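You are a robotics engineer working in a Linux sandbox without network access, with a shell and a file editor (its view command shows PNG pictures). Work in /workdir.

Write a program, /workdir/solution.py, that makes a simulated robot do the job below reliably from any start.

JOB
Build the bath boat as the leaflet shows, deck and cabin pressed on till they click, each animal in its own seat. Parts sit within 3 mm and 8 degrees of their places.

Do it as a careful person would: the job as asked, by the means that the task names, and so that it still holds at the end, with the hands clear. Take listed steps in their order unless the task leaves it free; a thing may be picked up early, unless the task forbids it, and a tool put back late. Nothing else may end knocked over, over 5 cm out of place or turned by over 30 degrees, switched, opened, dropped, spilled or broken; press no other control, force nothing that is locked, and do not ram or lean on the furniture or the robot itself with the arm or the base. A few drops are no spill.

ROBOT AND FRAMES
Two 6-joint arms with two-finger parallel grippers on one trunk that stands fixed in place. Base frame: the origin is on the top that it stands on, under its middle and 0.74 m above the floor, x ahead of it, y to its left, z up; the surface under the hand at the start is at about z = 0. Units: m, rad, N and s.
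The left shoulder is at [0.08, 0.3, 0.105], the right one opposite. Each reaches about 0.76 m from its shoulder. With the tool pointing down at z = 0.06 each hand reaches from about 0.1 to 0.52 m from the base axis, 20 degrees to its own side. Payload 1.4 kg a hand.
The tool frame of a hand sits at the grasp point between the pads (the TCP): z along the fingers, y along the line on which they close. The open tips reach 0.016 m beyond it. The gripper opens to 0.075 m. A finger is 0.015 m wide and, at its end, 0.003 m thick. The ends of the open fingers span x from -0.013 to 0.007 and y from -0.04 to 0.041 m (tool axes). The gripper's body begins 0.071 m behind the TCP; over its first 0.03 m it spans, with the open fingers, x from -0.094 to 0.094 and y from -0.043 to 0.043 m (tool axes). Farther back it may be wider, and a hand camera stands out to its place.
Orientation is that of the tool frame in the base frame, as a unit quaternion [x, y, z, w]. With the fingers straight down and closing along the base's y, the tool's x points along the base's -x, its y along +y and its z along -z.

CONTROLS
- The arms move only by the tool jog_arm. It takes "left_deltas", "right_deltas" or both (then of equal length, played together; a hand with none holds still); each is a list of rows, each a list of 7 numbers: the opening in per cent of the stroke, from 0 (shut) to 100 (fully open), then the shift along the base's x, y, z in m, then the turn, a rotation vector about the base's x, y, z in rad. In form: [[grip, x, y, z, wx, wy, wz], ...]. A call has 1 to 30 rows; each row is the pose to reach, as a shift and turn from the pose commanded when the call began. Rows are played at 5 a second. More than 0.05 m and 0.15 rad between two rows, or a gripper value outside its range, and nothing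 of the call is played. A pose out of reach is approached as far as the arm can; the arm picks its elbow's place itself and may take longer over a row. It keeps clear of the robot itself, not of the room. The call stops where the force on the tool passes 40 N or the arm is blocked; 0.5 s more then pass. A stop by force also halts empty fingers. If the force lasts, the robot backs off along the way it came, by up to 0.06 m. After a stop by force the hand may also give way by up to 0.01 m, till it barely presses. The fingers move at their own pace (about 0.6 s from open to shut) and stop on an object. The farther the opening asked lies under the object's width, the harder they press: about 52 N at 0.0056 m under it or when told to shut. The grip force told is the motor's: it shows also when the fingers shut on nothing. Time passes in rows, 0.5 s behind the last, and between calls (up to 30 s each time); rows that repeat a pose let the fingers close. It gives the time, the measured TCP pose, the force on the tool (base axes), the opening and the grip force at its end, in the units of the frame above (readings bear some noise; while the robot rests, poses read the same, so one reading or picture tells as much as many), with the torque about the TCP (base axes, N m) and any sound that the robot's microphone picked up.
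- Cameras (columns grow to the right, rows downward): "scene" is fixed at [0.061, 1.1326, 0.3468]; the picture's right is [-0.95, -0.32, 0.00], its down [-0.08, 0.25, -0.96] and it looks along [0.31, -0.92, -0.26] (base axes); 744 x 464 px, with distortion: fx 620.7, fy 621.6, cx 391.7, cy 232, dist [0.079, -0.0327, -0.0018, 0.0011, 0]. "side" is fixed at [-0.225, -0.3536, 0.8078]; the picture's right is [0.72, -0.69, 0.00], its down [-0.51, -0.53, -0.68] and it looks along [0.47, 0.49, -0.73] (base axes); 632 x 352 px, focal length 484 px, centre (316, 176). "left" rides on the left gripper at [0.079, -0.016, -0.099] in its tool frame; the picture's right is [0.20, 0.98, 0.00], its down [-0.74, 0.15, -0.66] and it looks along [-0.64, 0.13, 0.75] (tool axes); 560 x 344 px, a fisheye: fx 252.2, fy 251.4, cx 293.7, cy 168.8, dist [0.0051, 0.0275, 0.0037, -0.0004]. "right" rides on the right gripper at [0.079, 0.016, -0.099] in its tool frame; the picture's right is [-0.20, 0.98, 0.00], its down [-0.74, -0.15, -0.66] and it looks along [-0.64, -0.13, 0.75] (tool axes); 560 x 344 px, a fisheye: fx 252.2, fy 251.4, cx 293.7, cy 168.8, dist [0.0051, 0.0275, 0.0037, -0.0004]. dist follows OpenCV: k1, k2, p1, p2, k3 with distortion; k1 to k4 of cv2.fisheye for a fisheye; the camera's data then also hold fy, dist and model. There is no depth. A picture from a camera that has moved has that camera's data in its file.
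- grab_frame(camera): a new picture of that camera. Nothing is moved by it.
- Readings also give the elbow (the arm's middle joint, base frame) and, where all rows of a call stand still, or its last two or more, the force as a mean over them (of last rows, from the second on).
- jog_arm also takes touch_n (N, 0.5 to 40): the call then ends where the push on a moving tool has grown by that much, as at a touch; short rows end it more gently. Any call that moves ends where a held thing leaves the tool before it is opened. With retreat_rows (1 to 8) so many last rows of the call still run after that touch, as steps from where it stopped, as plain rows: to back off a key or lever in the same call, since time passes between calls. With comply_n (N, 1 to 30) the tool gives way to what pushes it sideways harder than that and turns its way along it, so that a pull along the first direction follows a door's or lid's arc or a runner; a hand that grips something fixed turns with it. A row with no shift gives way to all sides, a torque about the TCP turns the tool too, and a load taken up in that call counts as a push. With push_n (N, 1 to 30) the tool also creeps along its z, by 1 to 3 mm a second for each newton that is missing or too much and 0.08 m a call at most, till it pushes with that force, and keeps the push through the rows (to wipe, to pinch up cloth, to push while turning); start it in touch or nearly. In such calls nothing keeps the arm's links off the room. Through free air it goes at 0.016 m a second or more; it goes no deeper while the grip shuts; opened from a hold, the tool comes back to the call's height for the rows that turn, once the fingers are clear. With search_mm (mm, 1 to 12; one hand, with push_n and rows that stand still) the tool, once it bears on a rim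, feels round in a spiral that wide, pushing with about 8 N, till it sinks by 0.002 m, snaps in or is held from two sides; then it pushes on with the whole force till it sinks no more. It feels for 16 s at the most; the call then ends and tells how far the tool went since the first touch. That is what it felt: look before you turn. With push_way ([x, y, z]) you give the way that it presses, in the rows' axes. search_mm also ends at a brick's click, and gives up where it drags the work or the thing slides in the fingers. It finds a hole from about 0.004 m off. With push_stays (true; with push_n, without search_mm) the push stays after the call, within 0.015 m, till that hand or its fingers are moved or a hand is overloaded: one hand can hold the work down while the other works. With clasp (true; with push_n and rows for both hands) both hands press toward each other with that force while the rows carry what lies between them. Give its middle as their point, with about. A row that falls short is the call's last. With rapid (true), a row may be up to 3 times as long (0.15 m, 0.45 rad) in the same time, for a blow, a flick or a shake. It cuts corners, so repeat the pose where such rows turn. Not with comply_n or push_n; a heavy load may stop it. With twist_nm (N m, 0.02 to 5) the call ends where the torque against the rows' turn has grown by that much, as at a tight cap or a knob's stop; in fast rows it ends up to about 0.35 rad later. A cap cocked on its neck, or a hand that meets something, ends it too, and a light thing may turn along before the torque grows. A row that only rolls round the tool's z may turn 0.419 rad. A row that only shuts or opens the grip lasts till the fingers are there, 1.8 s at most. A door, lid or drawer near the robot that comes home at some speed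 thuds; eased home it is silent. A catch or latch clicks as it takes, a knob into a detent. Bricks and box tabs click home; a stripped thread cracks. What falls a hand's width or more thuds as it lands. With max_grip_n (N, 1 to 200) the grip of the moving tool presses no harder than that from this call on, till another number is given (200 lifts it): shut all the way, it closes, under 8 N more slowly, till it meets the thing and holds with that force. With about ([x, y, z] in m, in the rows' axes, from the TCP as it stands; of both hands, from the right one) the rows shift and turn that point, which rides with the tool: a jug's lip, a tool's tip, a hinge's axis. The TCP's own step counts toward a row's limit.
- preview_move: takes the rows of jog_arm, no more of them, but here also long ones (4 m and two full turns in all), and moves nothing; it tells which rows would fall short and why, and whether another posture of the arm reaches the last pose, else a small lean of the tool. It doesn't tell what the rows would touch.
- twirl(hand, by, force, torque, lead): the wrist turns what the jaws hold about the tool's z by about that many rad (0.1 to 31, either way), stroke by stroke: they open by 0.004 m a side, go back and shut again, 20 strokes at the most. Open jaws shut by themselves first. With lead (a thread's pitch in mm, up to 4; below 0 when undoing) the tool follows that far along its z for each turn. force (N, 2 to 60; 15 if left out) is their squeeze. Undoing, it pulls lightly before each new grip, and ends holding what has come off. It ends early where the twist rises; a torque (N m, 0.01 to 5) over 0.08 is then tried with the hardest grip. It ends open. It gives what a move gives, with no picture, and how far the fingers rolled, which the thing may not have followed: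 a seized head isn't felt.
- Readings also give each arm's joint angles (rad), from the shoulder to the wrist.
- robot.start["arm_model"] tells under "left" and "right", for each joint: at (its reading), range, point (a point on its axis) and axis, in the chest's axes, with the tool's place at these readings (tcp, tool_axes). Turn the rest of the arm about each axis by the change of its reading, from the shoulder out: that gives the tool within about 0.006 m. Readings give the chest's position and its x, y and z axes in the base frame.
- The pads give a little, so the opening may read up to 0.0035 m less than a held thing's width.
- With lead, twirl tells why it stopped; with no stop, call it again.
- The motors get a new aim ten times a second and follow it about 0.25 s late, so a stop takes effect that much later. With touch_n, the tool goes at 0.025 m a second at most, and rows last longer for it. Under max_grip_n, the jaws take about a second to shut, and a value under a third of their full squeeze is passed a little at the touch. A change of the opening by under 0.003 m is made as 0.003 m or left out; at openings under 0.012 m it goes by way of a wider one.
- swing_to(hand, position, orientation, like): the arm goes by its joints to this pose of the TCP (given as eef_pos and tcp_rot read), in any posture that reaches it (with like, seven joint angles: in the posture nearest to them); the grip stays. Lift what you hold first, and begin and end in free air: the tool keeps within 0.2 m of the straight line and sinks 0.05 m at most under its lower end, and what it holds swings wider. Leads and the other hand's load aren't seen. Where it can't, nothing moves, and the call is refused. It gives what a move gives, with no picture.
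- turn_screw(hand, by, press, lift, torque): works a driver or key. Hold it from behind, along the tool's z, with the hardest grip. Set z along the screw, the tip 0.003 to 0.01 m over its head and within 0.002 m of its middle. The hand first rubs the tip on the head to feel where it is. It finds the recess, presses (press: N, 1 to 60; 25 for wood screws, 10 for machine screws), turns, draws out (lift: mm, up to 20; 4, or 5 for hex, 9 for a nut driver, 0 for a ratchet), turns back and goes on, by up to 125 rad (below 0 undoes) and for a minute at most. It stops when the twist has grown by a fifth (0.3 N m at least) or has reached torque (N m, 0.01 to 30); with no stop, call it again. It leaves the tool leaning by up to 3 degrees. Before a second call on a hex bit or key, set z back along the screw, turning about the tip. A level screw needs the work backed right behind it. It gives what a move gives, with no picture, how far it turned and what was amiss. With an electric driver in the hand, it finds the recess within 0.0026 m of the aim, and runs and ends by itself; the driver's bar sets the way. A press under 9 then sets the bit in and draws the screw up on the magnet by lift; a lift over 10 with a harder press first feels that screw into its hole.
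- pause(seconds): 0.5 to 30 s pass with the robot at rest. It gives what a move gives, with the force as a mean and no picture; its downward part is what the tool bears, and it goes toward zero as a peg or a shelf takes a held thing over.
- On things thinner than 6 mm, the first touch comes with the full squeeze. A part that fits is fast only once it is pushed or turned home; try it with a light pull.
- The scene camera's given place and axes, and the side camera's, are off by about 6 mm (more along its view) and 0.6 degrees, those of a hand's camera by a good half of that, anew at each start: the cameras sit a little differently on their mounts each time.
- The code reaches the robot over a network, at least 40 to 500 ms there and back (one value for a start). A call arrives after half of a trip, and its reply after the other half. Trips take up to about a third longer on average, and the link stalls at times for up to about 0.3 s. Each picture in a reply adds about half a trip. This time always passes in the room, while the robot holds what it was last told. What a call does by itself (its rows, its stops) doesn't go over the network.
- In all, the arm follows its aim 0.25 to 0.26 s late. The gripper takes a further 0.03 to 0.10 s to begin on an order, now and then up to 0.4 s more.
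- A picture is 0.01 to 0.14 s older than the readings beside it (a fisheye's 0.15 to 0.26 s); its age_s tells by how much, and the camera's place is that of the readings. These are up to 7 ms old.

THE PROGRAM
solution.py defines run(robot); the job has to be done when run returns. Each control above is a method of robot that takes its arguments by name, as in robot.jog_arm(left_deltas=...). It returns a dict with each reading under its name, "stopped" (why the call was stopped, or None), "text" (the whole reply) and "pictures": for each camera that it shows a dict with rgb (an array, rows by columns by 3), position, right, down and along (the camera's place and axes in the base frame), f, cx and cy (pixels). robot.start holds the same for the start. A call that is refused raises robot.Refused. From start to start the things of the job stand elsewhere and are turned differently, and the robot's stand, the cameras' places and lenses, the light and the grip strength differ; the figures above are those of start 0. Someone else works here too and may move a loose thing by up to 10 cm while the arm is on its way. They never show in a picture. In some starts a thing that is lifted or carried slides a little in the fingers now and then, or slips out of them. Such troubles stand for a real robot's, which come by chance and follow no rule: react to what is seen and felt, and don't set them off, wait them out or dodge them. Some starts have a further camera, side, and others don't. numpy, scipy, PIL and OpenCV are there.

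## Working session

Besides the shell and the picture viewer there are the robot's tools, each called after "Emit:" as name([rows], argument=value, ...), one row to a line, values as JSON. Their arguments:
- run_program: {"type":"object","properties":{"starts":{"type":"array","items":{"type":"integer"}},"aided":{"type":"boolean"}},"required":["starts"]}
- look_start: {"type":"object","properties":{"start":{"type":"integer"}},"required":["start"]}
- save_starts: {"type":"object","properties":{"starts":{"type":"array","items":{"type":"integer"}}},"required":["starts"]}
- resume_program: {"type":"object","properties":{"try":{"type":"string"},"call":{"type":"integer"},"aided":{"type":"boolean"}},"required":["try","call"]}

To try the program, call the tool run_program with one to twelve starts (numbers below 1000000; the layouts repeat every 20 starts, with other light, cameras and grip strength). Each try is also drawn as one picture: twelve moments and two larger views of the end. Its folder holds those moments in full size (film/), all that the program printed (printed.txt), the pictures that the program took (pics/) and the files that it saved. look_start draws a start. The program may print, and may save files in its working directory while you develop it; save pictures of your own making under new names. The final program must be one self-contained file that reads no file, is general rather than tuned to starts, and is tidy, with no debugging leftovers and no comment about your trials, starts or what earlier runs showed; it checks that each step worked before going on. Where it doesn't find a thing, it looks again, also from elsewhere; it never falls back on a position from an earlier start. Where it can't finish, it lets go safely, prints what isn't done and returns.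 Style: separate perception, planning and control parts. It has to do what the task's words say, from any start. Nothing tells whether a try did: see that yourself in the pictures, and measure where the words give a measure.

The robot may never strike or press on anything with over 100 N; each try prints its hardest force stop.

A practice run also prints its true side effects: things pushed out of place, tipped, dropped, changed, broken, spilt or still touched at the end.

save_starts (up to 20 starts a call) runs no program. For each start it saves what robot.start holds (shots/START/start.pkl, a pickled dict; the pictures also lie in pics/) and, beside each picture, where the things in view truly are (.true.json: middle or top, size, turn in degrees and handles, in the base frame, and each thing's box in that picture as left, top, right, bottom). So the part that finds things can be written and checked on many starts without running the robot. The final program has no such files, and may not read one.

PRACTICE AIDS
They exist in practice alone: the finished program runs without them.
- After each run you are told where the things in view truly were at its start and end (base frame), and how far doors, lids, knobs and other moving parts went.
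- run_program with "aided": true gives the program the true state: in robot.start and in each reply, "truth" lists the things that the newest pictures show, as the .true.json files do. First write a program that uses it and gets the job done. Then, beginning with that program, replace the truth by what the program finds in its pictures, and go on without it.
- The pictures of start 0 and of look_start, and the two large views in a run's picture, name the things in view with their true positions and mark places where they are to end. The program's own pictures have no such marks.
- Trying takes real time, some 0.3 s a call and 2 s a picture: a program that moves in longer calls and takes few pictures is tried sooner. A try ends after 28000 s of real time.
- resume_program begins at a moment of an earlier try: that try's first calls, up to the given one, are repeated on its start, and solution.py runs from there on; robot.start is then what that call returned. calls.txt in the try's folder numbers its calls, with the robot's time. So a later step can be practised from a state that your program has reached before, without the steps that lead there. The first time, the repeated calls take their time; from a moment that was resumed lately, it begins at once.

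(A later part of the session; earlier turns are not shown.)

```bash
cd /workdir && cat src/26_job.py src/42_grasps.py src/44_hops.py
```

```text
# ======================================================================================
# Models: the job
# ======================================================================================

ROUND = 0


@dataclasses.dataclass(eq=False)
class Design:
    """A part as the leaflet shows it. Lengths are in mm."""

    name: str
    mesh: Mesh
    base: str = None  # the part that takes it
    seat: tuple = (0, 0, 0)  # where it sits on that part
    entry: float = 0  # how far over its seat it meets that part, if it is out of line
    turns: int = 1  # in how many ways it can be turned in its seat
    clicks: bool = False

    @property
    def figure(self):
        """Whether it has to face one way in a round seat that doesn't guide it."""
        return self.turns == 1 and self.base is not None and not self.clicks


FUNNEL = funnel_mesh()
STEPS = [
    Design("hull", hull_mesh()),
    Design("ballast", ballast_mesh(), "hull", (9.1, 0, 4.1), 6, 2),
    Design("wheel", wheel_mesh(), "hull", (-107.6, 0, 7.1), 13, 2),
    Design("deck", deck_mesh(), "hull", (0, 0, 35), 5, clicks=True),
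    Design("hood", hood_mesh(), "deck", (-107.1, 0, 9.3), 14, 2),
    Design("cabin", cabin_mesh(), "deck", (-38.2, 0, 9.3), 10, 2, clicks=True),
    Design("roof", roof_mesh(), "cabin", (0, 0, 26.8), 6.6, 2),
    Design("aft funnel", FUNNEL, "roof", (-22.1, 0, 10.8), 12.4, ROUND),
    Design("fore funnel", FUNNEL, "roof", (22.1, 0, 10.8), 12.4, ROUND),
    Design("mast", mast_mesh(), "roof", (0, 0, 10.8), 12.4),
    Design("lifebuoy", lifebuoy_mesh(), "deck", (107, 0, 9.3), 16, ROUND),
    Design("lion", lion_mesh(), "deck", (*SEATS["lion"], 9.3), 6.7),
    Design("giraffe", giraffe_mesh(), "deck", (*SEATS["giraffe"], 9.3), 6.7),
    Design("fox", fox_mesh(), "deck", (*SEATS["fox"], 9.3), 6.7),
]
LEAFLET = Design("leaflet", leaflet_mesh())

# ======================================================================================
# Planning: grasps
# ======================================================================================


@dataclasses.dataclass
class Pinch:
    """Two opposite faces of a part that the pads can hold. Lengths are in mm."""

    at: tuple  # the point between the pads
    width: float
    ways: tuple  # the headings (degrees) of the line along which the fingers may close
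    depths: tuple  # how far the fingertips may go past that point, the best first
    cost: float = 0.0
    seats: bool = True  # whether it is fit to put the part into its seat


ACROSS, ALONG, ANY_WAY = (90, 270), (0, 180), tuple(range(0, 360, 15))
ANIMAL_PINCHES = [Pinch((0, 0, 15), 23.6, ANY_WAY, (5, 2)), Pinch((0, 0, 35.7), 24.1, ANY_WAY, (7, 3), 1.5)]
FUNNEL_PINCHES = [Pinch((0, 0, 29), 18.5, ANY_WAY, (10, 5)), Pinch((0, 0, 16), 17.5, ANY_WAY, (5,), 0.3)]
PINCHES = {
    "hull": [Pinch((9.1, 0, 8), 24.5, ACROSS, (2.5,)), Pinch((9.1, 0, 8), 50, ALONG, (2.5,), 0.3)],
    "ballast": [Pinch((0, 0, 11), 17, ACROSS, (3, 1), 0.1), Pinch((0, 0, 11), 43.2, ALONG, (3, 1), 0.4)]
    + [Pinch((s * 16, 0, 11), 17, ACROSS, (3, 1), 1.5, False) for s in BOTH],
    "wheel": [Pinch((0, 0, 38.5), 42, ACROSS, (5, 3))]
    + [Pinch((0, s * 31, 22.5), 11.8, ALONG, (6,), 1.0) for s in BOTH],
    "deck": [Pinch((-22, 0, 15), 39.4, (90,), (4, 3)), Pinch((-22, 0, 15), 39.4, (270,), (4, 3), 1.5),
             Pinch((-38.2, 0, 15), 51.6, ALONG, (4, 3), 0.4)]
    + [Pinch((x, y, 13), 30.6, ANY_WAY, (2.5,), 1.2 + x / 50, False) for x, y in SEATS.values()],
    "hood": [Pinch((0, y, 9), 51.8, ALONG, (6, 3), abs(y) / 30) for y in (0, -20, 20, -35, 35)],
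    "cabin": [Pinch((0, 0, 24), 47.8, ACROSS, (8, 3)), Pinch((0, 0, 24), 59.8, ALONG, (8, 3), 0.2)],
    "roof": [Pinch((x, 0, 8.7), 53.6, ACROSS, (5,), abs(x) / 20) for x in (0, -20, 20)]
    + [Pinch((0, y, 8.7), 67.8, ALONG, (5,), 0.6 + abs(y) / 20) for y in (0, -15, 15)]
    + [Pinch((s * 22.1, 0, 18), 9.6, ANY_WAY, (5, 2), 1.5) for s in BOTH],
    "aft funnel": FUNNEL_PINCHES,
    "fore funnel": FUNNEL_PINCHES,
    "mast": [Pinch((0, 0, 8), 17.6, ANY_WAY, (4,)), Pinch((0, 0, 43), 6.8, ANY_WAY, (6,), 0.2),
             Pinch((0, 0, 28), 6.8, ANY_WAY, (6,), 0.2)],
    "lifebuoy": [Pinch((0, 0, 5), 31.6, ANY_WAY, (3, 1.5, 0))],
    "lion": ANIMAL_PINCHES + [Pinch((-2, 0, 35.7), 35, ACROSS, (6, 3), 2.0, False)],
    "giraffe": ANIMAL_PINCHES[:1] + [Pinch((0, 0, 57.6), 24.1, ANY_WAY, (7, 3), 1.5),
                                     Pinch((0, 0, 38), 13, ANY_WAY, (5,), 2.0, False)],
    "fox": ANIMAL_PINCHES,
}
SLEWS = {"mast": (-14, 0, 14)}  # a flag needs room on both sides: a touch would turn its mast
LEANS = [*range(-180, 180, 10), -65, -55, -45, 45, 55]  # degrees about the line of closing
PICK_SLACK, RELEASE_SLACK = 0.011, 0.005  # how much wider than a part the fingers open


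def in_fingers_way(points, width):
    """Which points, in the tool's frame, the fingers would sweep over as they close to `width`."""
    x, y, z = np.moveaxis(points / MM, -1, 0)
    levels, *columns = np.transpose(FINGER_SECTIONS)
    front, back, inner, outer, _ = (np.interp(z, levels, column) for column in columns)
    aside, margin = np.abs(y) - width / MM / 2, np.clip(0.2 * (levels[-1] - z) - 1, 0, 4)
    return ((z < levels[-1]) & (x > back - margin) & (x < front + margin)
            & (aside > inner + 2) & (aside < outer + PICK_SLACK / MM / 2 + margin))


class Grasps:
    """All the ways to hold a part: tool poses in its frame, with their widths and costs.

    Grasps that the part's symmetry makes alike share a family. A grasp's depth is how far the
    fingers reach past the part's near end.
    """

    def __init__(self, design):
        self.pinches = PINCHES[design.name]
        tools, widths, costs, kinds = [], [], [], []
        for number, pinch in enumerate(self.pinches):
            period = 360 if any(pinch.at[:2]) else 360 // (design.turns or 360)
            for way, lean, depth in itertools.product(pinch.ways, LEANS, pinch.depths):
                turn = rot_z((way - 90) * DEG) @ rot_y(lean * DEG) @ DOWN
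                lowest = min(turn[2, 2] * depth - 6 * abs(turn[2, 0]), -depth)
                at = (pinch.at - UP * (lowest + depth)) * MM
                tools.append(pose(turn, at) @ shift(z=depth * MM - FINGER_TIP))
                widths.append(pinch.width * MM)
                costs.append(pinch.cost + 0.06 * (pinch.depths[0] - depth))
                kinds.append((number, lean, depth, way % period))
        tools, widths = np.array(tools), np.array(widths)
        slews = np.array(SLEWS.get(design.name, [0])) * DEG
        skin = carry(pose(rot_z(slews)), probes_on(design.mesh, 2.5, 0)[:, :3]).reshape(-1, 3)
        fitting = design.mesh.distance(carry(tools, PALM_PROBES[:, :3])).min(1) > 0
        for k in np.flatnonzero(fitting):
            fitting[k] = not in_fingers_way(carry(invert(tools[k]), skin), widths[k]).any()
        self.tools, self.widths, self.costs = tools[fitting], widths[fitting], np.array(costs)[fitting]
        self.kinds = np.array(kinds)[fitting]
        self.families = np.unique(self.kinds, axis=0, return_inverse=True)[1].ravel()
        points = carry(invert(self.tools), load_probes(design.mesh)[:, :3])
        ahead = (np.abs(points[..., 0] + 0.005) < 0.03) & (np.abs(points[..., 1]) < self.widths[:, None] / 2 + 0.02)
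        self.depths = FINGER_TIP - np.where(ahead, points[..., 2], 0.01).min(1)

    def clear_table(self, frame):
        """Which grasps keep the hand above the table while the part has this pose."""
        tools, probes = frame @ self.tools, np.r_[finger_probes(self.widths.min()), PALM_PROBES, camera_probes(0)]
        return np.min(tools[:, 2, :3] @ probes[:, :3].T - probes[:, 3], 1) + tools[:, 2, 3] > TIGHT

    def shared(self, costs):
        """For each grasp, the least cost in its family."""
        least = np.full(self.families.max() + 1, np.inf)
        np.minimum.at(least, self.families, costs)
        return least[self.families]

    def pinch_of(self, index):
        return self.pinches[int(self.kinds[index, 0])]

    def gaps_from(self, tool):
        """How unlike a tool pose each grasp is; a centimetre counts as much as 0.2 rad."""
        return norm(difference(self.tools, tool) * [20, 20, 20, 1, 1, 1])


grasps_of = functools.cache(Grasps)
# ======================================================================================
# Planning: how a part gets to its seat
# ======================================================================================

LIFT = 0.012  # how far a part is raised from the table, or stays above its entry, in transit
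STANDOFF = 0.012  # how far from a part the fingertips wait
HOP_COST = 2.0


def seat_of(world, part):
    return world.parts[part.design.base].frame @ shift(*np.array(part.design.seat) * MM)


def seat_error(world, part):
    """The step from a part's seat to the part, in the seat's axes, its symmetry allowed for."""
    local, turns = invert(seat_of(world, part)) @ part.frame, part.design.turns
    yaw = wrap(heading(local) * turns) / turns if turns else 0
    return difference(local, pose(rot_z(heading(local) - yaw)))


def sits_well(world, part):
    """Whether a part is at its seat, as far as it can be told."""
    error = seat_error(world, part)
    doubt = np.diag(world.belief.doubt(part.jacobian_against(part.parent)))
    return (norm(error[:3]) < 2.2 * MM + math.sqrt(doubt[:3].max()) / 2
            and norm(error[3:] * [1, 1, 1.25]) < 5 * DEG + math.sqrt(doubt[3:].max()))


def raised(frames, height):
    return shift(z=height) @ frames


def backed(tools, distance):
    return pose(tools[..., :3, :3], tools[..., :3, 3] - tools[..., :3, 2] * np.asarray(distance)[..., None])


def strain(joints, balks=()):
    """How awkward postures are, the more so near one that an arm balked at; infinite out of bounds."""
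    room = np.minimum(joints - SAFE_LOW, SAFE_HIGH - joints)
    cost = np.sum(np.maximum(1 - room / [0.3, 0.3, 0.35, 0.1, 0.4, 0.3], 0) ** 2, -1)
    cost += 0.05 * joints[..., 5] ** 2 + 0.3 * (joints[..., 4] - np.pi / 2) ** 2
    cost += sum(4 * np.exp(-(norm((joints - balk) * JOINT_PACE) / 0.08) ** 2) for balk in balks)
    return np.where(np.all(room > 0, -1), cost, np.inf)


class Station:
    """A place where a part is picked up or put down, and what each grasp would cost there.

    It may also be a stack of places at which the part lies in the same way.
    """

    def __init__(self, world, part, frame, lift=LIFT, slack=PICK_SLACK, care=1.0):
        self.world, self.part, self.frame = world, part, frame
        self.lift, self.slack, self.care = lift, slack, care
        self.grasps = grasps_of(part.design)
        self.usable = self.grasps.clear_table(frame.reshape(-1, 4, 4)[0])
        self.gone, self.added = [part], []  # things to think away, and bodies to think there

    def postures(self, arm, chosen):
        """The joints at the grasp, at the lift and at the standoff."""
        tools = self.frame[..., None, :, :] @ self.grasps.tools[chosen]
        standoffs = self.grasps.depths[chosen] + 2 * STANDOFF
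        return arm.joints_for(np.array([tools, raised(tools, self.lift), backed(tools, standoffs)]))

    def reach_costs(self, arm, chosen):
        upward = (self.frame[..., None, 2:3, :3] @ self.grasps.tools[chosen, :3, 2:3])[..., 0, 0]
        costs = strain(self.postures(arm, chosen), arm.balks).max(0) + 2.5 * self.care * (1 + upward)
        return np.where(self.usable[chosen], costs, np.inf)

    def costs(self, arm, chosen=None):
        """The cost of every grasp, or of the chosen ones, with all that stands around."""
        costs = np.full(len(self.grasps.tools), np.inf)
        chosen = np.flatnonzero(self.usable) if chosen is None else chosen
        costs[chosen] = self.reach_costs(arm, chosen)
        for width in np.unique(self.grasps.widths[np.isfinite(costs)]):
            same = np.flatnonzero(np.isfinite(costs) & (self.grasps.widths == width))
            shut, wide = (self._room(arm, min(width + slack, STROKE)) for slack in (-1 * MM, self.slack))
            grasp, lift, standoff = self.postures(arm, same)
            gaps = np.ones(len(same))
            for room, postures in ((wide, grasp), (shut, grasp), (wide, standoff), (shut, lift)):
                left = gaps > TIGHT
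                gaps[left] = np.minimum(gaps[left], room.clearance(postures[left]))
            costs[same] += np.where(gaps > TIGHT, 0.75 * (AMPLE / np.clip(gaps, TIGHT, AMPLE) - 1) ** 1.5, np.inf)
        return costs

    def least_cost(self):
        return min(np.min(self.costs(arm) + self.grasps.costs) for arm in self.world.arms.values())

    def _room(self, arm, width):
        room = Room(self.world, arm, width, without=[*self.gone, *self.world.arms.values()])
        room.bodies += self.added
        return room


def seat_station(world, part):
    station = Station(world, part, seat_of(world, part), part.design.entry * MM + 2 * LIFT, RELEASE_SLACK,
                      care=6.0 if part.design.clicks else 2.0)
    station.usable &= [station.grasps.pinch_of(k).seats for k in range(len(station.usable))]
    return station


@dataclasses.dataclass
class Hop:
    """One pick and place. The two grasps differ by a turn of the part that changes nothing."""

    part: Thing
    arm: ArmModel
    pick: int
    place: int
    site: np.ndarray  # where the part is put on the table, or None for its seat
    cost: float


def cheapest(hops):
    return min((hop for hop in hops if hop is not None and np.isfinite(hop.cost)), key=lambda hop: hop.cost, default=None)


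def best_hop(part, arm, pick_costs, place_costs, site=None):
    grasps = grasps_of(part.design)
    totals = pick_costs + grasps.shared(place_costs) + grasps.costs
    pick = np.argmin(totals)
    place = np.argmin(np.where(grasps.families == grasps.families[pick], place_costs, np.inf))
    return Hop(part, arm, pick, place, site, totals[pick])


def free_sites(world, part, rest, spacing=0.025):
    """Poses on the table, lying as in `rest`, that leave room around a part, and how cramped each is."""
    x, y = np.meshgrid(np.arange(-0.1, 0.7, spacing), np.arange(-0.7, 0.7, spacing))
    spots = np.c_[x.ravel(), y.ravel(), np.zeros(x.size)]
    spots = spots[world.table.surely_inside(spots, world.things) > 0.01]
    turns = np.arange(0, 360 // (part.design.turns or 360) if rest[2, 2] > 0.97 else 360, 15) * DEG
    sites = pose(rot_z(turns), spots[:, None]).reshape(-1, 4, 4) @ rest
    probes = load_probes(part.mesh)[:, :3]
    outline = probes[np.unique((carry(rest, probes)[:, :2] / 0.016).round() + 0.0, axis=0, return_index=True)[1]]
    points = carry(sites, outline)[..., :2]
    gaps = world.table.surely_inside(points, world.things).min(1) + 0.055
    room = np.full(len(sites), 0.07)
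    bodies = [(thing.mesh, thing.frame, thing.root.name in ("hull", "leaflet"))
              for thing in world.things if thing.root is not part]
    bodies += [(LINKS[0], arm.links[0], False) for arm in world.arms.values()] + [(POST, np.eye(4), True)]
    for tall in (False, True):
        taken = np.concatenate([carry(frame, load_probes(mesh)[:, :3]) for mesh, frame, kind in bodies if kind == tall])
        left = gaps > 0.022
        apart = cKDTree(taken[taken[:, 2] < 0.15, :2]).query(points[left], distance_upper_bound=0.12)[0].min(1)
        gaps[left], room[left] = np.minimum(gaps[left], apart), np.minimum(room[left], apart / (1 + 0.6 * tall))
    return sites[gaps > 0.022], 3 * (1 - room[gaps > 0.022] / 0.07) ** 2


def kindred(grasps, costs, most=30):
    """The grasps of the families that cost least, and of a sample of the others."""
    order = np.argsort(costs + grasps.costs)[:np.isfinite(costs).sum()]
    families = list(dict.fromkeys(grasps.families[order]))
    families = families[:most // 2] + families[most // 2::max(2 * len(families) // most, 1)]
    return np.flatnonzero(np.isin(grasps.families, families))


def pick_costs(world, part):
    """For each arm, what each grasp costs as the part stands; in a hand, only its grasp counts."""
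    if not part.held:
        return {arm: Station(world, part, part.frame).costs(arm) + part.dislike for arm in world.arms.values()}
    gaps = grasps_of(part.design).gaps_from(invert(part.local))
    return {arm: np.where((gaps == gaps.min()) & (arm is part.parent), 0, np.inf) for arm in world.arms.values()}


def plan_hop(world, part):
    """The next hop on the cheapest way to a part's seat, straight or by way of the table."""
    grasps, arms = grasps_of(part.design), world.arms.values()
    picks = pick_costs(world, part)
    seats = {arm: seat_station(world, part).costs(arm) + part.dislike for arm in arms}
    straight = cheapest(best_hop(part, arm, picks[arm], seats[arm]) for arm in arms)
    picking, seating = (min(np.min(costs[arm] + grasps.costs) for arm in arms) for costs in (picks, seats))
    if straight and straight.cost <= picking + seating + HOP_COST or picking + seating == np.inf:
        return straight
    roundabout = np.where(grasps.clear_table(np.eye(4)), seating + 3 * HOP_COST, np.inf)
    onward = {arm: np.minimum(seats[arm], roundabout) for arm in arms}
    rests = [np.eye(4)] + [part.rest] * bool(part.rest[2, 2] < 0.97)
    return cheapest([straight] + [hop_to_table(world, part, rest, picks, onward) for rest in rests])


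def hop_to_table(world, part, rest, picks, onward):
    """The best hop to a site, given what each arm's grasps cost before it and after it."""
    sites, crowding = free_sites(world, part, rest)
    if len(sites) == 0:
        return None
    stations = Station(world, part, sites)
    grasps, barred = stations.grasps, stations.grasps.shared(np.where(stations.usable, 0, np.inf))
    ends = [{arm: (costs, kindred(grasps, costs + barred)) for arm, costs in end.items()} for end in (picks, onward)]
    hopes, best = HOP_COST + crowding + sum(hopes_at(stations, end) for end in ends), None
    for _ in range(30):
        k = np.argmin(hopes)
        if hopes[k] >= (best.cost - 0.3 if best else np.inf):
            break
        station = Station(world, part, sites[k])
        there, further = (cheapest(best_hop(part, arm, costs, station.costs(arm, chosen), sites[k])
                                   for arm, (costs, chosen) in end.items()) for end in ends)
        if there and further:
            there.cost += further.cost + HOP_COST + crowding[k]
            best = cheapest([best, there])
        hopes += np.exp(-norm(difference(sites, sites[k]) * [30, 30, 30, 2, 2, 2]))
        hopes[k] = np.inf
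    return best


def hopes_at(stations, end):
    """For a stack of sites, the least that a hop between each and one end can cost."""
    grasps, hopes = stations.grasps, np.full(len(stations.frame), np.inf)
    for arm, (costs, chosen) in end.items():
        for family in np.unique(grasps.families[chosen]):
            members = np.flatnonzero(grasps.families == family)
            usable = members[stations.usable[members]]
            here = stations.reach_costs(arm, usable).min(1, initial=np.inf)
            hopes = np.minimum(hopes, here + np.min(costs[members] + grasps.costs[members]))
    return hopes


def plan_clearing(world, part):
    """A hop that takes a part to where there is room for it."""
    anyhow = dict.fromkeys(world.arms.values(), np.zeros(len(grasps_of(part.design).tools)))
    return hop_to_table(world, part, part.rest, pick_costs(world, part), anyhow)


def boxed_in(world, part):
    """Whether the growing boat will make a loose part much harder to pick up than it is now."""
    hull, earlier = world.parts["hull"], STEPS[1:STEPS.index(part.design)]
    if hull.mesh.distance(carry(invert(hull.frame), part.frame[:3, 3])) > 0.1:
        return False
    later = Station(world, part, part.frame)
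    later.gone += [world.parts[design.name] for design in earlier]
    later.added += [(design.mesh, hull.frame @ nominal_frame(design), 0) for design in earlier]
    return later.least_cost() > Station(world, part, part.frame).least_cost() + HOP_COST


def hindrances(world, part):
    """The loose parts near a part or its seat, the nearest first."""
    places = np.array([part.frame[:3, 3], seat_of(world, part)[:3, 3]])
    gaps = {other: other.mesh.distance(carry(invert(other.frame), places)).min()
            for other in world.parts.values() if other.loose and other.design.base and other is not part}
    return sorted((other for other in gaps if gaps[other] < 0.1), key=gaps.get)


def nominal_frame(design):
    """Where a part belongs, in the hull's frame."""
    if design.base is None:
        return np.eye(4)
    base = next(other for other in STEPS if other.name == design.base)
    return nominal_frame(base) @ shift(*np.array(design.seat) * MM)


def build_costs(world, berths):
    """Roughly what it would cost to build the boat, for each of a stack of hull poses."""
    total = np.zeros(len(berths))
    towers = [(POST, np.eye(4))] + [(SHOULDER_SPACE, arm.links[0]) for arm in world.arms.values()]
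    towers += [(LEAFLET.mesh, world.leaflet.frame)] * world.leaflet.found
    for part in world.parts.values():
        if part.loose and part.design.base:
            grasps, seats = grasps_of(part.design), berths @ nominal_frame(part.design)
            pinch, lean, depth, way = grasps.kinds.T
            plain = np.flatnonzero((grasps.costs < 0.45) & np.isin(lean, (-30, 0, 30)) & (way % 45 == 0)
                                   & (depth == [grasps.pinches[int(k)].depths[0] for k in pinch]))
            picks = {arm: np.full(len(grasps.costs), np.inf) for arm in world.arms.values()}
            for arm, costs in picks.items():
                costs[plain] = Station(world, part, part.frame).reach_costs(arm, plain)
            station = Station(world, part, seats, care=6.0 if part.design.clicks else 2.0)
            straight = hopes_at(station, {arm: (costs, plain) for arm, costs in picks.items()})
            seating = hopes_at(station, {arm: (np.zeros(len(costs)), plain) for arm, costs in picks.items()})
            picking = min(3, *(costs.min() for costs in picks.values()))
            total += np.minimum(np.minimum(straight, picking + HOP_COST + seating), 15)
            apart = world.parts["hull"].mesh.distance(carry(invert(berths), part.frame[None, :3, 3]))[:, 0]
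            total += HOP_COST * np.clip(2 - (apart - part.mesh.radius / 2) / 0.03, 0, 1)
            for mesh, frame in towers:
                total += 40 * (0.14 - gaps_to(mesh, frame, seats[:, None, :3, 3] + 0.06 * UP, 0, 0.14))
    return total


def plan_berth(world, hull):
    """A hop that takes the hull to where the boat is clearly easier to build, or None."""
    grasps, picks = grasps_of(hull.design), pick_costs(world, hull)
    sites, crowding = free_sites(world, hull, np.eye(4))
    if len(sites) == 0:
        return None
    end = {arm: (costs, kindred(grasps, costs)) for arm, costs in picks.items()}
    moving = hopes_at(Station(world, hull, sites), end) + crowding
    fair = RANDOM.permutation(np.flatnonzero(np.isfinite(moving)))[:900]
    totals = build_costs(world, np.r_[hull.frame[None], sites[fair]])
    staying, totals = np.inf if hull.held else totals[0], totals[1:] + moving[fair]
    note("berth", round(staying, 1), len(fair), np.sort(totals)[:3].round(1))
    for k in fair[np.argsort(totals)[:min(20, np.sum(totals < staying - 2 * HOP_COST))]]:
        station = Station(world, hull, sites[k])
        hop = cheapest(best_hop(hull, arm, costs, station.costs(arm, chosen), sites[k]) for arm, (costs, chosen) in end.items())
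        if hop:
            return hop
    return None
```

```bash
cd /workdir && cat src/34_fit.py src/35_detect.py src/46_scout.py
```

```text
# ======================================================================================
# Perception: fitting a model to a picture
# ======================================================================================

RANDOM = np.random.default_rng(0)


class Backdrop:
    """What the bodies that are already known hide or account for in a view."""

    STRIDE = 3

    def __init__(self, view, bodies):
        self.view = view
        columns, rows = (np.arange(1, n + 1, self.STRIDE) for n in (view.width, view.height))
        self.pixels = np.minimum(np.stack(np.meshgrid(columns, rows), -1),
                                 (view.width - 1, view.height - 1))
        self.rays = view.rays(self.pixels) @ view.pose[:3, :3].T
        self.depth = np.where(view.shows(self.pixels), np.inf, 0)
        self.taken = np.zeros(self.depth.shape, bool)
        self.add(bodies)

    def add(self, bodies):
        depth, paint, _ = (a.reshape(self.depth.shape) for a in cast_scene(
            bodies, self.view.pose[:3, 3], self.rays.reshape(-1, 3)))
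        self.depth = np.minimum(self.depth, depth)
        self.taken |= np.isfinite(depth)
        for each in np.unique(paint[np.isfinite(depth)]):
            alike = self.view.gains(each, self.pixels) > 0
            self.taken |= ndimage.binary_dilation(paint == each, iterations=2) & alike

    def locate(self, points):
        """For points in the camera's frame: pixel, cell, and whether nothing hides them."""
        pixels = np.clip(self.view.project(points) + 0.5, 0, self.pixels[-1, -1]).astype(np.intp)
        cell = pixels[..., 1] // self.STRIDE, pixels[..., 0] // self.STRIDE
        return pixels, cell, (self.depth[cell] > norm(points) - 4 * MM) & (points[..., 2] > 0)

    def shows(self, points):
        return self.locate(carry(invert(self.view.pose), points))[2]

    def table_votes(self, points):
        """1 for each point that shows the table's colour, -1 for another, 0 if it is hidden."""
        pixels, cell, shown = self.locate(carry(invert(self.view.pose), points))
        return np.sign(self.view.gains(TABLE, pixels)) * (shown & ~self.taken[cell])

    def scores(self, mesh, frames, unseen=0.0):
        """How many more pixels speak for each pose of a mesh than against it."""
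        in_camera = invert(self.view.pose) @ frames
        points, paints, area = mesh.looks_from(invert(in_camera)[:, :3, 3])
        points = carry(in_camera, points)
        pixels, cell, shown = self.locate(points)
        gain = self.view.gains(paints, pixels)
        gain = np.where(self.taken[cell], np.minimum(gain, 0), gain)
        area = area[:, None] * (self.view.focal[0] / np.maximum(norm(points), 0.02)) ** 2
        own = np.mean((np.where(shown, gain, unseen) * area)[:, :INNER_POINTS], 1)
        spill = np.mean((np.where(shown, np.maximum(gain, 0), 0) * area)[:, INNER_POINTS:], 1)
        return own - 0.8 * spill


def anneal(score, starts, noise, rounds=9, crowd=160):
    """Climb from poses to the best-scoring ones, by random steps that shrink."""
    frames, scores = starts, score(starts)
    for scale in 0.68 ** np.arange(rounds):
        best = np.argsort(-scores)[:max(3, round(24 * scale))]
        frames, scores = frames[best], scores[best]
        steps = scale * RANDOM.standard_normal((crowd, 6)) * (RANDOM.random((crowd, 6)) < 0.7)
        tried = nudge(frames[np.arange(crowd) % len(frames)], steps @ noise)
        frames, scores = np.concatenate([frames, tried]), np.r_[scores, score(tried)]
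    return frames[np.argmax(scores)], scores.max()


def sighting(view, others, mesh, frame):
    """A mesh's sample points in a view: pixels, paints, which of them show, and its size in pixels."""
    eye = view.pose[:3, 3]
    points, paints, area = mesh.looks_from(carry(invert(frame), eye))
    points = carry(frame, points)
    pixels, distance = view.pixels(points), norm(points - eye)
    shown = view.shows(pixels)
    if shown.any():
        _, met, owner = cast_scene([(mesh, frame)] + others, eye, unit(points - eye))
        shown[:INNER_POINTS] &= owner[:INNER_POINTS] == 0
        shown[INNER_POINTS:] &= owner[INNER_POINTS:] < 0
        paints = np.where(owner == 0, met, paints)
    size = area * np.mean((shown * (view.focal[0] / np.maximum(distance, 0.02)) ** 2)[:INNER_POINTS])
    return (pixels + 0.5).astype(np.intp), paints, shown, size


def blur(view, mesh, frame, prior):
    """A view's scale (px/m) at a mesh, and by how many pixels the mesh's outline may be off."""
    scale = view.focal[0] / max(norm(carry(frame, mesh.middle) - view.pose[:3, 3]), 0.1)
    return scale, scale * math.sqrt(np.trace(prior[:3, :3]) / 2 + np.trace(prior[3:, 3:]) * mesh.radius ** 2 / 3)


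def align(view, others, bodies, prior):
    """The common move, within the prior of the first, that lays bodies on their colours in a view."""
    backdrop, start = Backdrop(view, others), bodies[0][1]
    sharpness, noise = np.linalg.inv(prior + spread(0.2, 0.1)), root(prior)
    sizes = [sighting(view, [], *body)[3] + 100 for body in bodies]

    def score(frames):
        steps, moves = difference(frames, start), frames @ invert(start)
        return (sum(backdrop.scores(mesh, moves @ frame) / size for (mesh, frame), size in zip(bodies, sizes))
                - 0.01 * np.sum(steps @ sharpness * steps, 1))

    starts = nudge(start, 1.4 * RANDOM.standard_normal((500, 6)) @ noise)
    return anneal(score, starts, 0.6 * noise)[0] @ invert(start)


class Fit:
    """The pose at which a view shows a mesh, given a prior pose and covariance and other bodies."""

    def __init__(self, view, others, mesh, frame, prior, guess=None, reaches=None):
        self.view, self.others, self.mesh, self.start, self.prior = view, others, mesh, frame, prior
        self.frame = frame if guess is None else guess
        self.scale, off = blur(view, mesh, frame, prior)
        if guess is None and off > 3:
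            self.frame = align(view, others, [(mesh, frame)], prior) @ frame
        for reach in reaches or ((5, 3, 2) if off > 1.5 else (3.5, 2)):
            self._follow_edges(reach)
        self._judge()

    def _follow_edges(self, reach):
        edges = Edges(self.view, self.others + [(self.mesh, self.frame)], len(self.others), reach)
        to_camera, axes = invert(self.view.pose), self.view.pose[:3, :3]
        error = math.hypot(0.3, 0.15 * MM * self.scale)
        for tolerance in np.geomspace(0.6 * reach, 0.7, 5):
            residuals, weights, slopes, _ = edges.pull(to_camera @ self.frame, tolerance)
            slopes = slopes @ axes.T
            rows = np.c_[slopes, np.cross(edges.points @ self.frame[:3, :3].T, slopes)]
            weights = weights / (1 + weights.sum() / 60) / error ** 2
            self.information = rows.T * weights @ rows
            self.pull = (rows.T @ (weights * residuals)
                         + self.information @ difference(self.frame, self.start))
            self.step = self.prior @ np.linalg.solve(np.eye(6) + self.information @ self.prior, self.pull)
            self.frame = nudge(self.start, self.step)
        self.edges = edges
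        self.outline, self.support = 4 * edges.weights.sum(), edges.support(to_camera @ self.frame)

    def _judge(self):
        pixels, paints, shown, self.size = sighting(self.view, self.others, self.mesh, self.frame)
        self.shown = shown[:INNER_POINTS].mean()
        inner, outer = (np.flatnonzero(shown & ((np.arange(len(shown)) < INNER_POINTS) == on))
                        for on in (True, False))
        self.fill = self.view.gains(paints[inner], pixels[inner]).sum() / max(len(inner), 1)
        self.on_table = np.sum(self.view.gains(TABLE, pixels[outer]) > 0) / max(len(outer), 1)
        self.merit = self.size * (self.fill + self.support - 0.5)
        self.surprise = self.step @ np.linalg.solve(self.prior + spread(0.1, 0.05), self.step)

    @property
    def good(self):
        """Whether the mesh is there. Clear edges make up for colours that a shadow has dulled."""
        return self.support > 0.28 and self.fill > 0.1 - 3 * (self.support - 0.28) and self.surprise < 30

    @property
    def plain(self):
        """Whether the mesh should be plain to see, were it there."""
        return self.shown > 0.6 and self.size > 250 and self.scale * MM > 0.55

    @property
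    def weight(self):
        """How much this sighting counts towards believing in a thing."""
        return (min(self.scale * MM / 0.7, 1.3) * self.shown * np.clip(5 * self.support - 1.2, 0, 1.2)
                * np.clip(2.5 * self.on_table - 1, 0.2, 1))

    def painted(self):
        """The sum, over all pixels that the mesh covers, of how well they match its paints."""
        corners = self.view.pixels(carry(self.frame, self.mesh.corners))
        low, high = corners.min(0).astype(int), corners.max(0).astype(int) + 2
        stride = max(1, round(math.sqrt(np.prod(high - low)) / 60))
        pixels = np.mgrid[low[0]:high[0]:stride, low[1]:high[1]:stride].reshape(2, -1).T
        pixels = pixels[self.view.shows(pixels)]
        _, paint, owner = cast_scene([(self.mesh, self.frame)] + self.others, self.view.pose[:3, 3],
                                     self.view.rays(pixels) @ self.view.pose[:3, :3].T)
        return self.view.gains(paint[owner == 0], pixels[owner == 0]).sum() * stride ** 2

    def evidence(self, prior):
        """The log likelihood, but for a constant, of what was seen under another prior."""
        information, pull = self.measurement()
        mixed = np.eye(6) + information @ prior
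        return (pull @ prior @ np.linalg.solve(mixed, pull) - np.linalg.slogdet(mixed)[1]) / 2

    def measurement(self):
        """Information and pull, no surer than the models are exact."""
        floor = spread(0.12, 0.15 * MM / self.mesh.radius / DEG + 0.04)
        if self.mesh is LEAFLET.mesh:
            floor = spread(25, 4)
        elif STEEL in self.mesh.main_paints:
            floor = 9 * floor + 6 * np.linalg.inv(self.information + np.linalg.inv(spread(5, 10)))
        trust = np.clip((self.support - 0.2) / 0.25, 0.2, 1) ** 2 / max(self.surprise / 10, 1)
        damping = trust * np.linalg.inv(np.eye(6) + self.information @ floor)
        return damping @ self.information, damping @ self.pull

# ======================================================================================
# Perception: finding things that are not yet known
# ======================================================================================

WORK_RADIUS = 0.76
WALL_GAP = 0.135  # from the middle of the leaflet to the wall that it stands before


def lying(millimetres, degrees):
    """The covariance of a thing that is known to stand on the table."""
    return spread((millimetres, millimetres, 0.15), (0.1, 0.1, degrees))


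def in_work_zone(points):
    aside = np.abs(points[..., 1]) - foot_of(1)[1, 3]
    return (np.hypot(points[..., 0] - foot_of(1)[0, 3], aside) < WORK_RADIUS) & (points[..., 0] > -0.25)


def ground_points(view, rays, height):
    """Where rays meet a level plane; far away if they don't."""
    eye = view.pose[:3, 3]
    return eye + rays * (np.maximum(eye[2] - height, 0) / np.maximum(-rays[..., 2], 1e-3))[..., None]


def largest_patch(mask):
    labels, count = ndimage.label(mask, np.ones((3, 3)))
    return labels == 1 + np.argmax(np.bincount(labels.ravel())[1:]) if count else mask


def likelihood(frames):
    """A thing is rather upright than on its side."""
    return np.where(frames[..., 2, 2] > 0.97, 1, 0.85)


def propose(backdrop, mesh, rests, cells):
    """The pose of a mesh, lying in one of its rests, that best accounts for a patch of the view."""
    count = 300 * min(len(rests), 3)
    rays = RANDOM.choice(backdrop.rays[cells], count)
    frames = pose(rot_z(RANDOM.uniform(0, 2 * np.pi, count))) @ rests[np.arange(count) % len(rests)]
    points = mesh.looks_from(mesh.middle - np.einsum("ki,kij->kj", rays, frames[:, :3, :3]))[0]
    anchors = carry(frames, points[np.arange(count), RANDOM.integers(INNER_POINTS, size=count), None])[:, 0]
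    frames[:, :3, 3] += ground_points(backdrop.view, rays, anchors[:, 2]) - anchors
    reach = 2 + 0.2 * mesh.radius / MM
    return anneal(lambda tried: backdrop.scores(mesh, tried, -0.2) * likelihood(tried), frames,
                  root(spread((reach, reach, 0), (0, 0, 25))), rounds=7, crowd=120)


def on_leaflet(across, up):
    """Points in the plane of the leaflet's face, which spans -1 to 1 across and 0 to 1 up."""
    across, up = (np.ravel(share) for share in np.meshgrid(across, up))
    return np.c_[152.5 * up - 96.5, 210 * across, 265 * up] * MM


def leaflet_votes(backdrop, frames):
    """How well a view bears out poses of the leaflet: print on it, none beside it, table before it."""
    in_camera = invert(backdrop.view.pose) @ frames

    def gains(paint, points):
        pixels, cell, shown = backdrop.locate(carry(in_camera, points))
        return backdrop.view.gains(paint, pixels) * (shown & ~backdrop.taken[cell])

    face = on_leaflet(np.linspace(-0.92, 0.92, 10), np.linspace(0.05, 0.93, 6))
    beside = np.r_[on_leaflet((-1.15, 1.15), np.linspace(0.1, 1, 7)), on_leaflet(np.linspace(-1, 1, 8), 1.13)]
    before = on_leaflet(np.linspace(-0.95, 0.95, 12), 0) - (0.018, 0, 0)
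    facing = (invert(in_camera)[:, :3, 3] - face[0]) @ np.cross(face[-1] - face[0], face[1] - face[0]) > 0
    return (facing * gains(PRINT, face).mean(1) - gains(TABLE, face).clip(0).mean(1)
            - 0.8 * gains(PRINT, beside).clip(0).mean(1) + 0.5 * gains(TABLE, before).mean(1))


def find_leaflet(backdrops, believed, count=4000):
    """The pose of the leaflet that several views bear out best, if clearly better than the believed one."""
    def votes(frames):
        return sum(leaflet_votes(backdrop, frames) for backdrop in backdrops)

    bearing, turn, distance = RANDOM.uniform((-2, -1.3, 0.3), (2, 1.3, 1), (count, 3)).T
    frames = pose(rot_z(bearing + turn), rot_z(bearing)[..., 0] * distance[:, None])
    frame, score = anneal(votes, frames, root(spread((50, 50, 0), (0, 0, 10))), crowd=250)
    return frame if score > 0.3 + (0.3 if believed is None else 1.05 * votes(believed[None])[0]) else None


class Search:
    """Goes through the patches of a view that nothing accounts for, the largest first."""

    def __init__(self, backdrop, bodies, allowed, camera_doubt):
        self.backdrop, self.bodies, self.camera_doubt = backdrop, list(bodies), camera_doubt
        self.view = view = backdrop.view
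        self.open = (allowed(ground_points(view, backdrop.rays, 0.02)) & view.shows(backdrop.pixels)
                     & (view.gains(TABLE, backdrop.pixels) < 0.5))

    def finds(self, wanted):
        """Yield a fit for each thing found; `wanted` gives the rests to try for each mesh."""
        masks = {mesh: np.any([self.view.gains(paint, self.backdrop.pixels) > 0.3
                               for paint in mesh.main_paints], 0) for mesh in wanted}
        for _ in range(24):
            free = self.open & ~self.backdrop.taken
            patch = max((largest_patch(mask & free) for mask in masks.values()), key=np.sum)
            if patch.sum() < 4:
                return
            fit = self._explain(patch, {mesh: rests for mesh, rests in wanted.items()
                                        if np.sum(masks[mesh] & patch) > 0.3 * patch.sum()})
            if fit is None:
                self.open &= ~patch
            else:
                self.bodies.append((fit.mesh, fit.frame))
                self.backdrop.add(self.bodies[-1:])
                yield fit

    def _explain(self, patch, rivals):
        proposals = [(*propose(self.backdrop, mesh, rests, patch), mesh) for mesh, rests in rivals.items()]
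        best = max(score for _, score, _ in proposals)
        fits = [self._refine(mesh, frame) for frame, score, mesh in proposals if score > max(0.7 * best, 12)]
        fits = [fit for fit in fits if fit.support > 0.28 and fit.fill > 0.1 and fit.on_table > 0.3]
        return max(fits, key=lambda fit: fit.merit, default=None)

    def _refine(self, mesh, frame):
        prior = self.camera_doubt(frame[:3, 3]) + lying(3, 10)
        if frame[2, 2] < 0.99:
            prior = prior + spread((0, 0, 1), (8, 8, 0))
        return Fit(self.view, self.bodies, mesh, frame, prior, frame)


def depth_within(sides, points):
    """How far points lie within a convex outline, seen from above."""
    return functools.reduce(np.minimum, (-(points[..., :2] @ side[:2]) - side[2] for side in sides))


class TableMap:
    """Where the table has been seen."""

    CELL = 0.01

    def __init__(self):
        x, y = np.meshgrid(np.arange(-0.5, 1.1, self.CELL), np.arange(-1.2, 1.2, self.CELL), indexing="ij")
        self.points = np.stack([x, y, np.zeros_like(x)], -1)
        self.votes = np.zeros(x.shape)
        self.known = np.array([(x, 0.33 * sign) for x in (0.03, 0.1) for sign in BOTH] + [(0, 0)])  # what it bears
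        self.sides = ConvexHull(self.known).equations

    def take_in(self, backdrop):
        gap = self.points - backdrop.view.pose[:3, 3]
        self.votes += backdrop.table_votes(self.points) * np.minimum(-gap[..., 2] / norm(gap) ** 3, 5)
        top = largest_patch(ndimage.binary_opening(self.votes > 0.1, np.ones((3, 3))))
        self.sides = ConvexHull(np.r_[self.points[top][:, :2], self.known]).equations

    def inside(self, points):
        """How far points lie within what looks like the table."""
        return depth_within(self.sides, points)

    def surely_inside(self, points, things):
        """How far points lie within the ground between all that stands or stood on the table."""
        ground = np.concatenate([self.known] + [thing.footprint for thing in things if thing.loose])
        return depth_within(ConvexHull(ground).equations, points)
# ======================================================================================
# Planning: where to look and where to wait
# ======================================================================================

SAFE_HEIGHT = 0.1  # a hand above this clears every loose part, known or not


def random_postures(count, low, high):
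    """Joints with the bearing, shoulder, elbow, outward lean, side lean and roll within bounds."""
    joints = RANDOM.uniform(low, high, (count, 6))
    joints[:, 3] = np.pi - joints[:, 1] - joints[:, 2] - joints[:, 3]
    joints[:, 4] += np.pi / 2
    return joints[np.isfinite(strain(joints))]


def in_the_clear(world, room, joints):
    """Whether postures are fit to stay in: high enough, over the table and away from all things."""
    over_table = world.table.inside(room.arm.links_at(joints)[:, 6, :3, 3]) > 0
    return (room.heights(joints) > SAFE_HEIGHT) & over_table & (room.clearance(joints) > 0.02)


def waiting_postures(world, arm, other_links):
    """Folded postures that suit the other arm's next posture, those that leave most room first."""
    room = Room.as_it_is(world, arm)
    joints = np.r_[random_postures(400, (-2.0, -0.6, 1.7, 0, -0.1, -0.3), (2.0, -0.2, 2.3, 0.5, 0.1, 0.3)),
                   random_postures(200, (-2.3, -0.2, 1.0, 0, -0.1, -0.3), (0.5, 0.5, 2.0, 0.5, 0.1, 0.3))]
    joints = joints[in_the_clear(world, room, joints)]
    room.avoid(other_links)
    places = arm.links_at(joints)[:, 3:, :3, 3]
    inward = np.max(-arm.sign * places[..., 1], 1) + 0.15 * np.max(places[..., 0], 1)
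    return joints[np.argsort(inward + 0.1 * norm((joints - arm.joints) * JOINT_PACE) - 100 * room.clearance(joints).clip(max=0.02))]


class Scout:
    """Keeps track of the ground that is still to be looked over, and chooses viewpoints."""

    def __init__(self, world):
        self.world = world
        x, y = np.meshgrid(np.arange(-0.24, 0.85, 0.03), np.arange(-1.05, 1.06, 0.03))
        spots = np.c_[x.ravel(), y.ravel(), np.full(x.size, 0.015)]
        self.spots = spots[in_work_zone(spots)]
        self.need = np.ones(len(self.spots))
        self.eyes = []  # whence the pictures were taken

    def renew(self, around=None):
        """Make all ground worth another look, most of all around a point."""
        self.need = np.ones(len(self.spots))
        if around is not None:
            self.need += 12 * np.exp(-norm((self.spots - around)[:, :2]) / 0.08)

    def take_in(self, look):
        self.eyes.append(look.view.pose[:3, 3])
        sharpness = self._sharpness(look.view, carry(invert(look.view.pose), self.spots))
        if self.world.missing:
            shown = Backdrop(look.view, self.world.bodies()).shows(self.spots)
            self.need *= 1 - 0.75 * sharpness * np.where(shown, 1, 0.3)

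    @staticmethod
    def _sharpness(view, points):
        """How well points in a camera's frame would show, from 0 to 1."""
        scale = view.focal[0] / np.maximum(norm(points), 0.01) * MM
        return view.shows(view.project(points), 25) * (points[..., 2] > 0) * np.clip(2 * scale - 0.7, 0, 1)

    def next_views(self):
        """Views of the ground that most needs it, and of the unsure sightings of missing parts."""
        world = self.world
        likely = (world.table.inside(self.spots) > -0.06) & (world.before_wall(self.spots) > 0)
        wanted = [world.whole_mesh(part) for part in world.missing]
        guesses = [guess.frame[:3, 3] for guess in world.guesses if guess.mesh in wanted]
        return self.views_of(np.concatenate([self.spots[likely], np.reshape(guesses, (-1, 3))]),
                             np.r_[self.need[likely], np.full(len(guesses), 25)])

    def views_of(self, points, weights, arms=None):
        """Arms with postures from which weighted points show well, each with its worth, best first."""
        views = []
        for arm in arms or [arm for arm in self.world.arms.values() if arm.held is None]:
            camera = self.world.cameras[arm.side]
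            joints = random_postures(1500, (-2.4, -0.5, 0.7, -0.2, -0.5, -1.8), (2.4, 0.9, 2.2, 0.8, 0.5, 1.8))
            tools = arm.links_at(joints)[:, 6]
            level = np.abs(tools[:, 2, 3] - SAFE_HEIGHT - 0.08) < 0.06
            joints, eyes = joints[level], tools[level] @ camera.local
            seen, novelty = carry(invert(eyes), points), norm(eyes[:, None, :3, 3] - self.eyes[-4:]).min(1)
            fingers = Backdrop(camera.view, [(gripper_mesh(STROKE), camera.view.pose @ invert(camera.local))])
            worth = (self._sharpness(camera.view, seen) * fingers.locate(seen)[2]) @ weights
            worth *= np.minimum(novelty / 0.1, 1) / (1 + 0.6 * norm((joints - arm.joints) * JOINT_PACE))
            best = np.argsort(-worth)[:60]
            best = best[in_the_clear(self.world, Room.as_it_is(self.world, arm), joints[best])]
            views += [(worth[k], arm, joints[k]) for k in best]
        return sorted(views, key=lambda view: -view[0])
```

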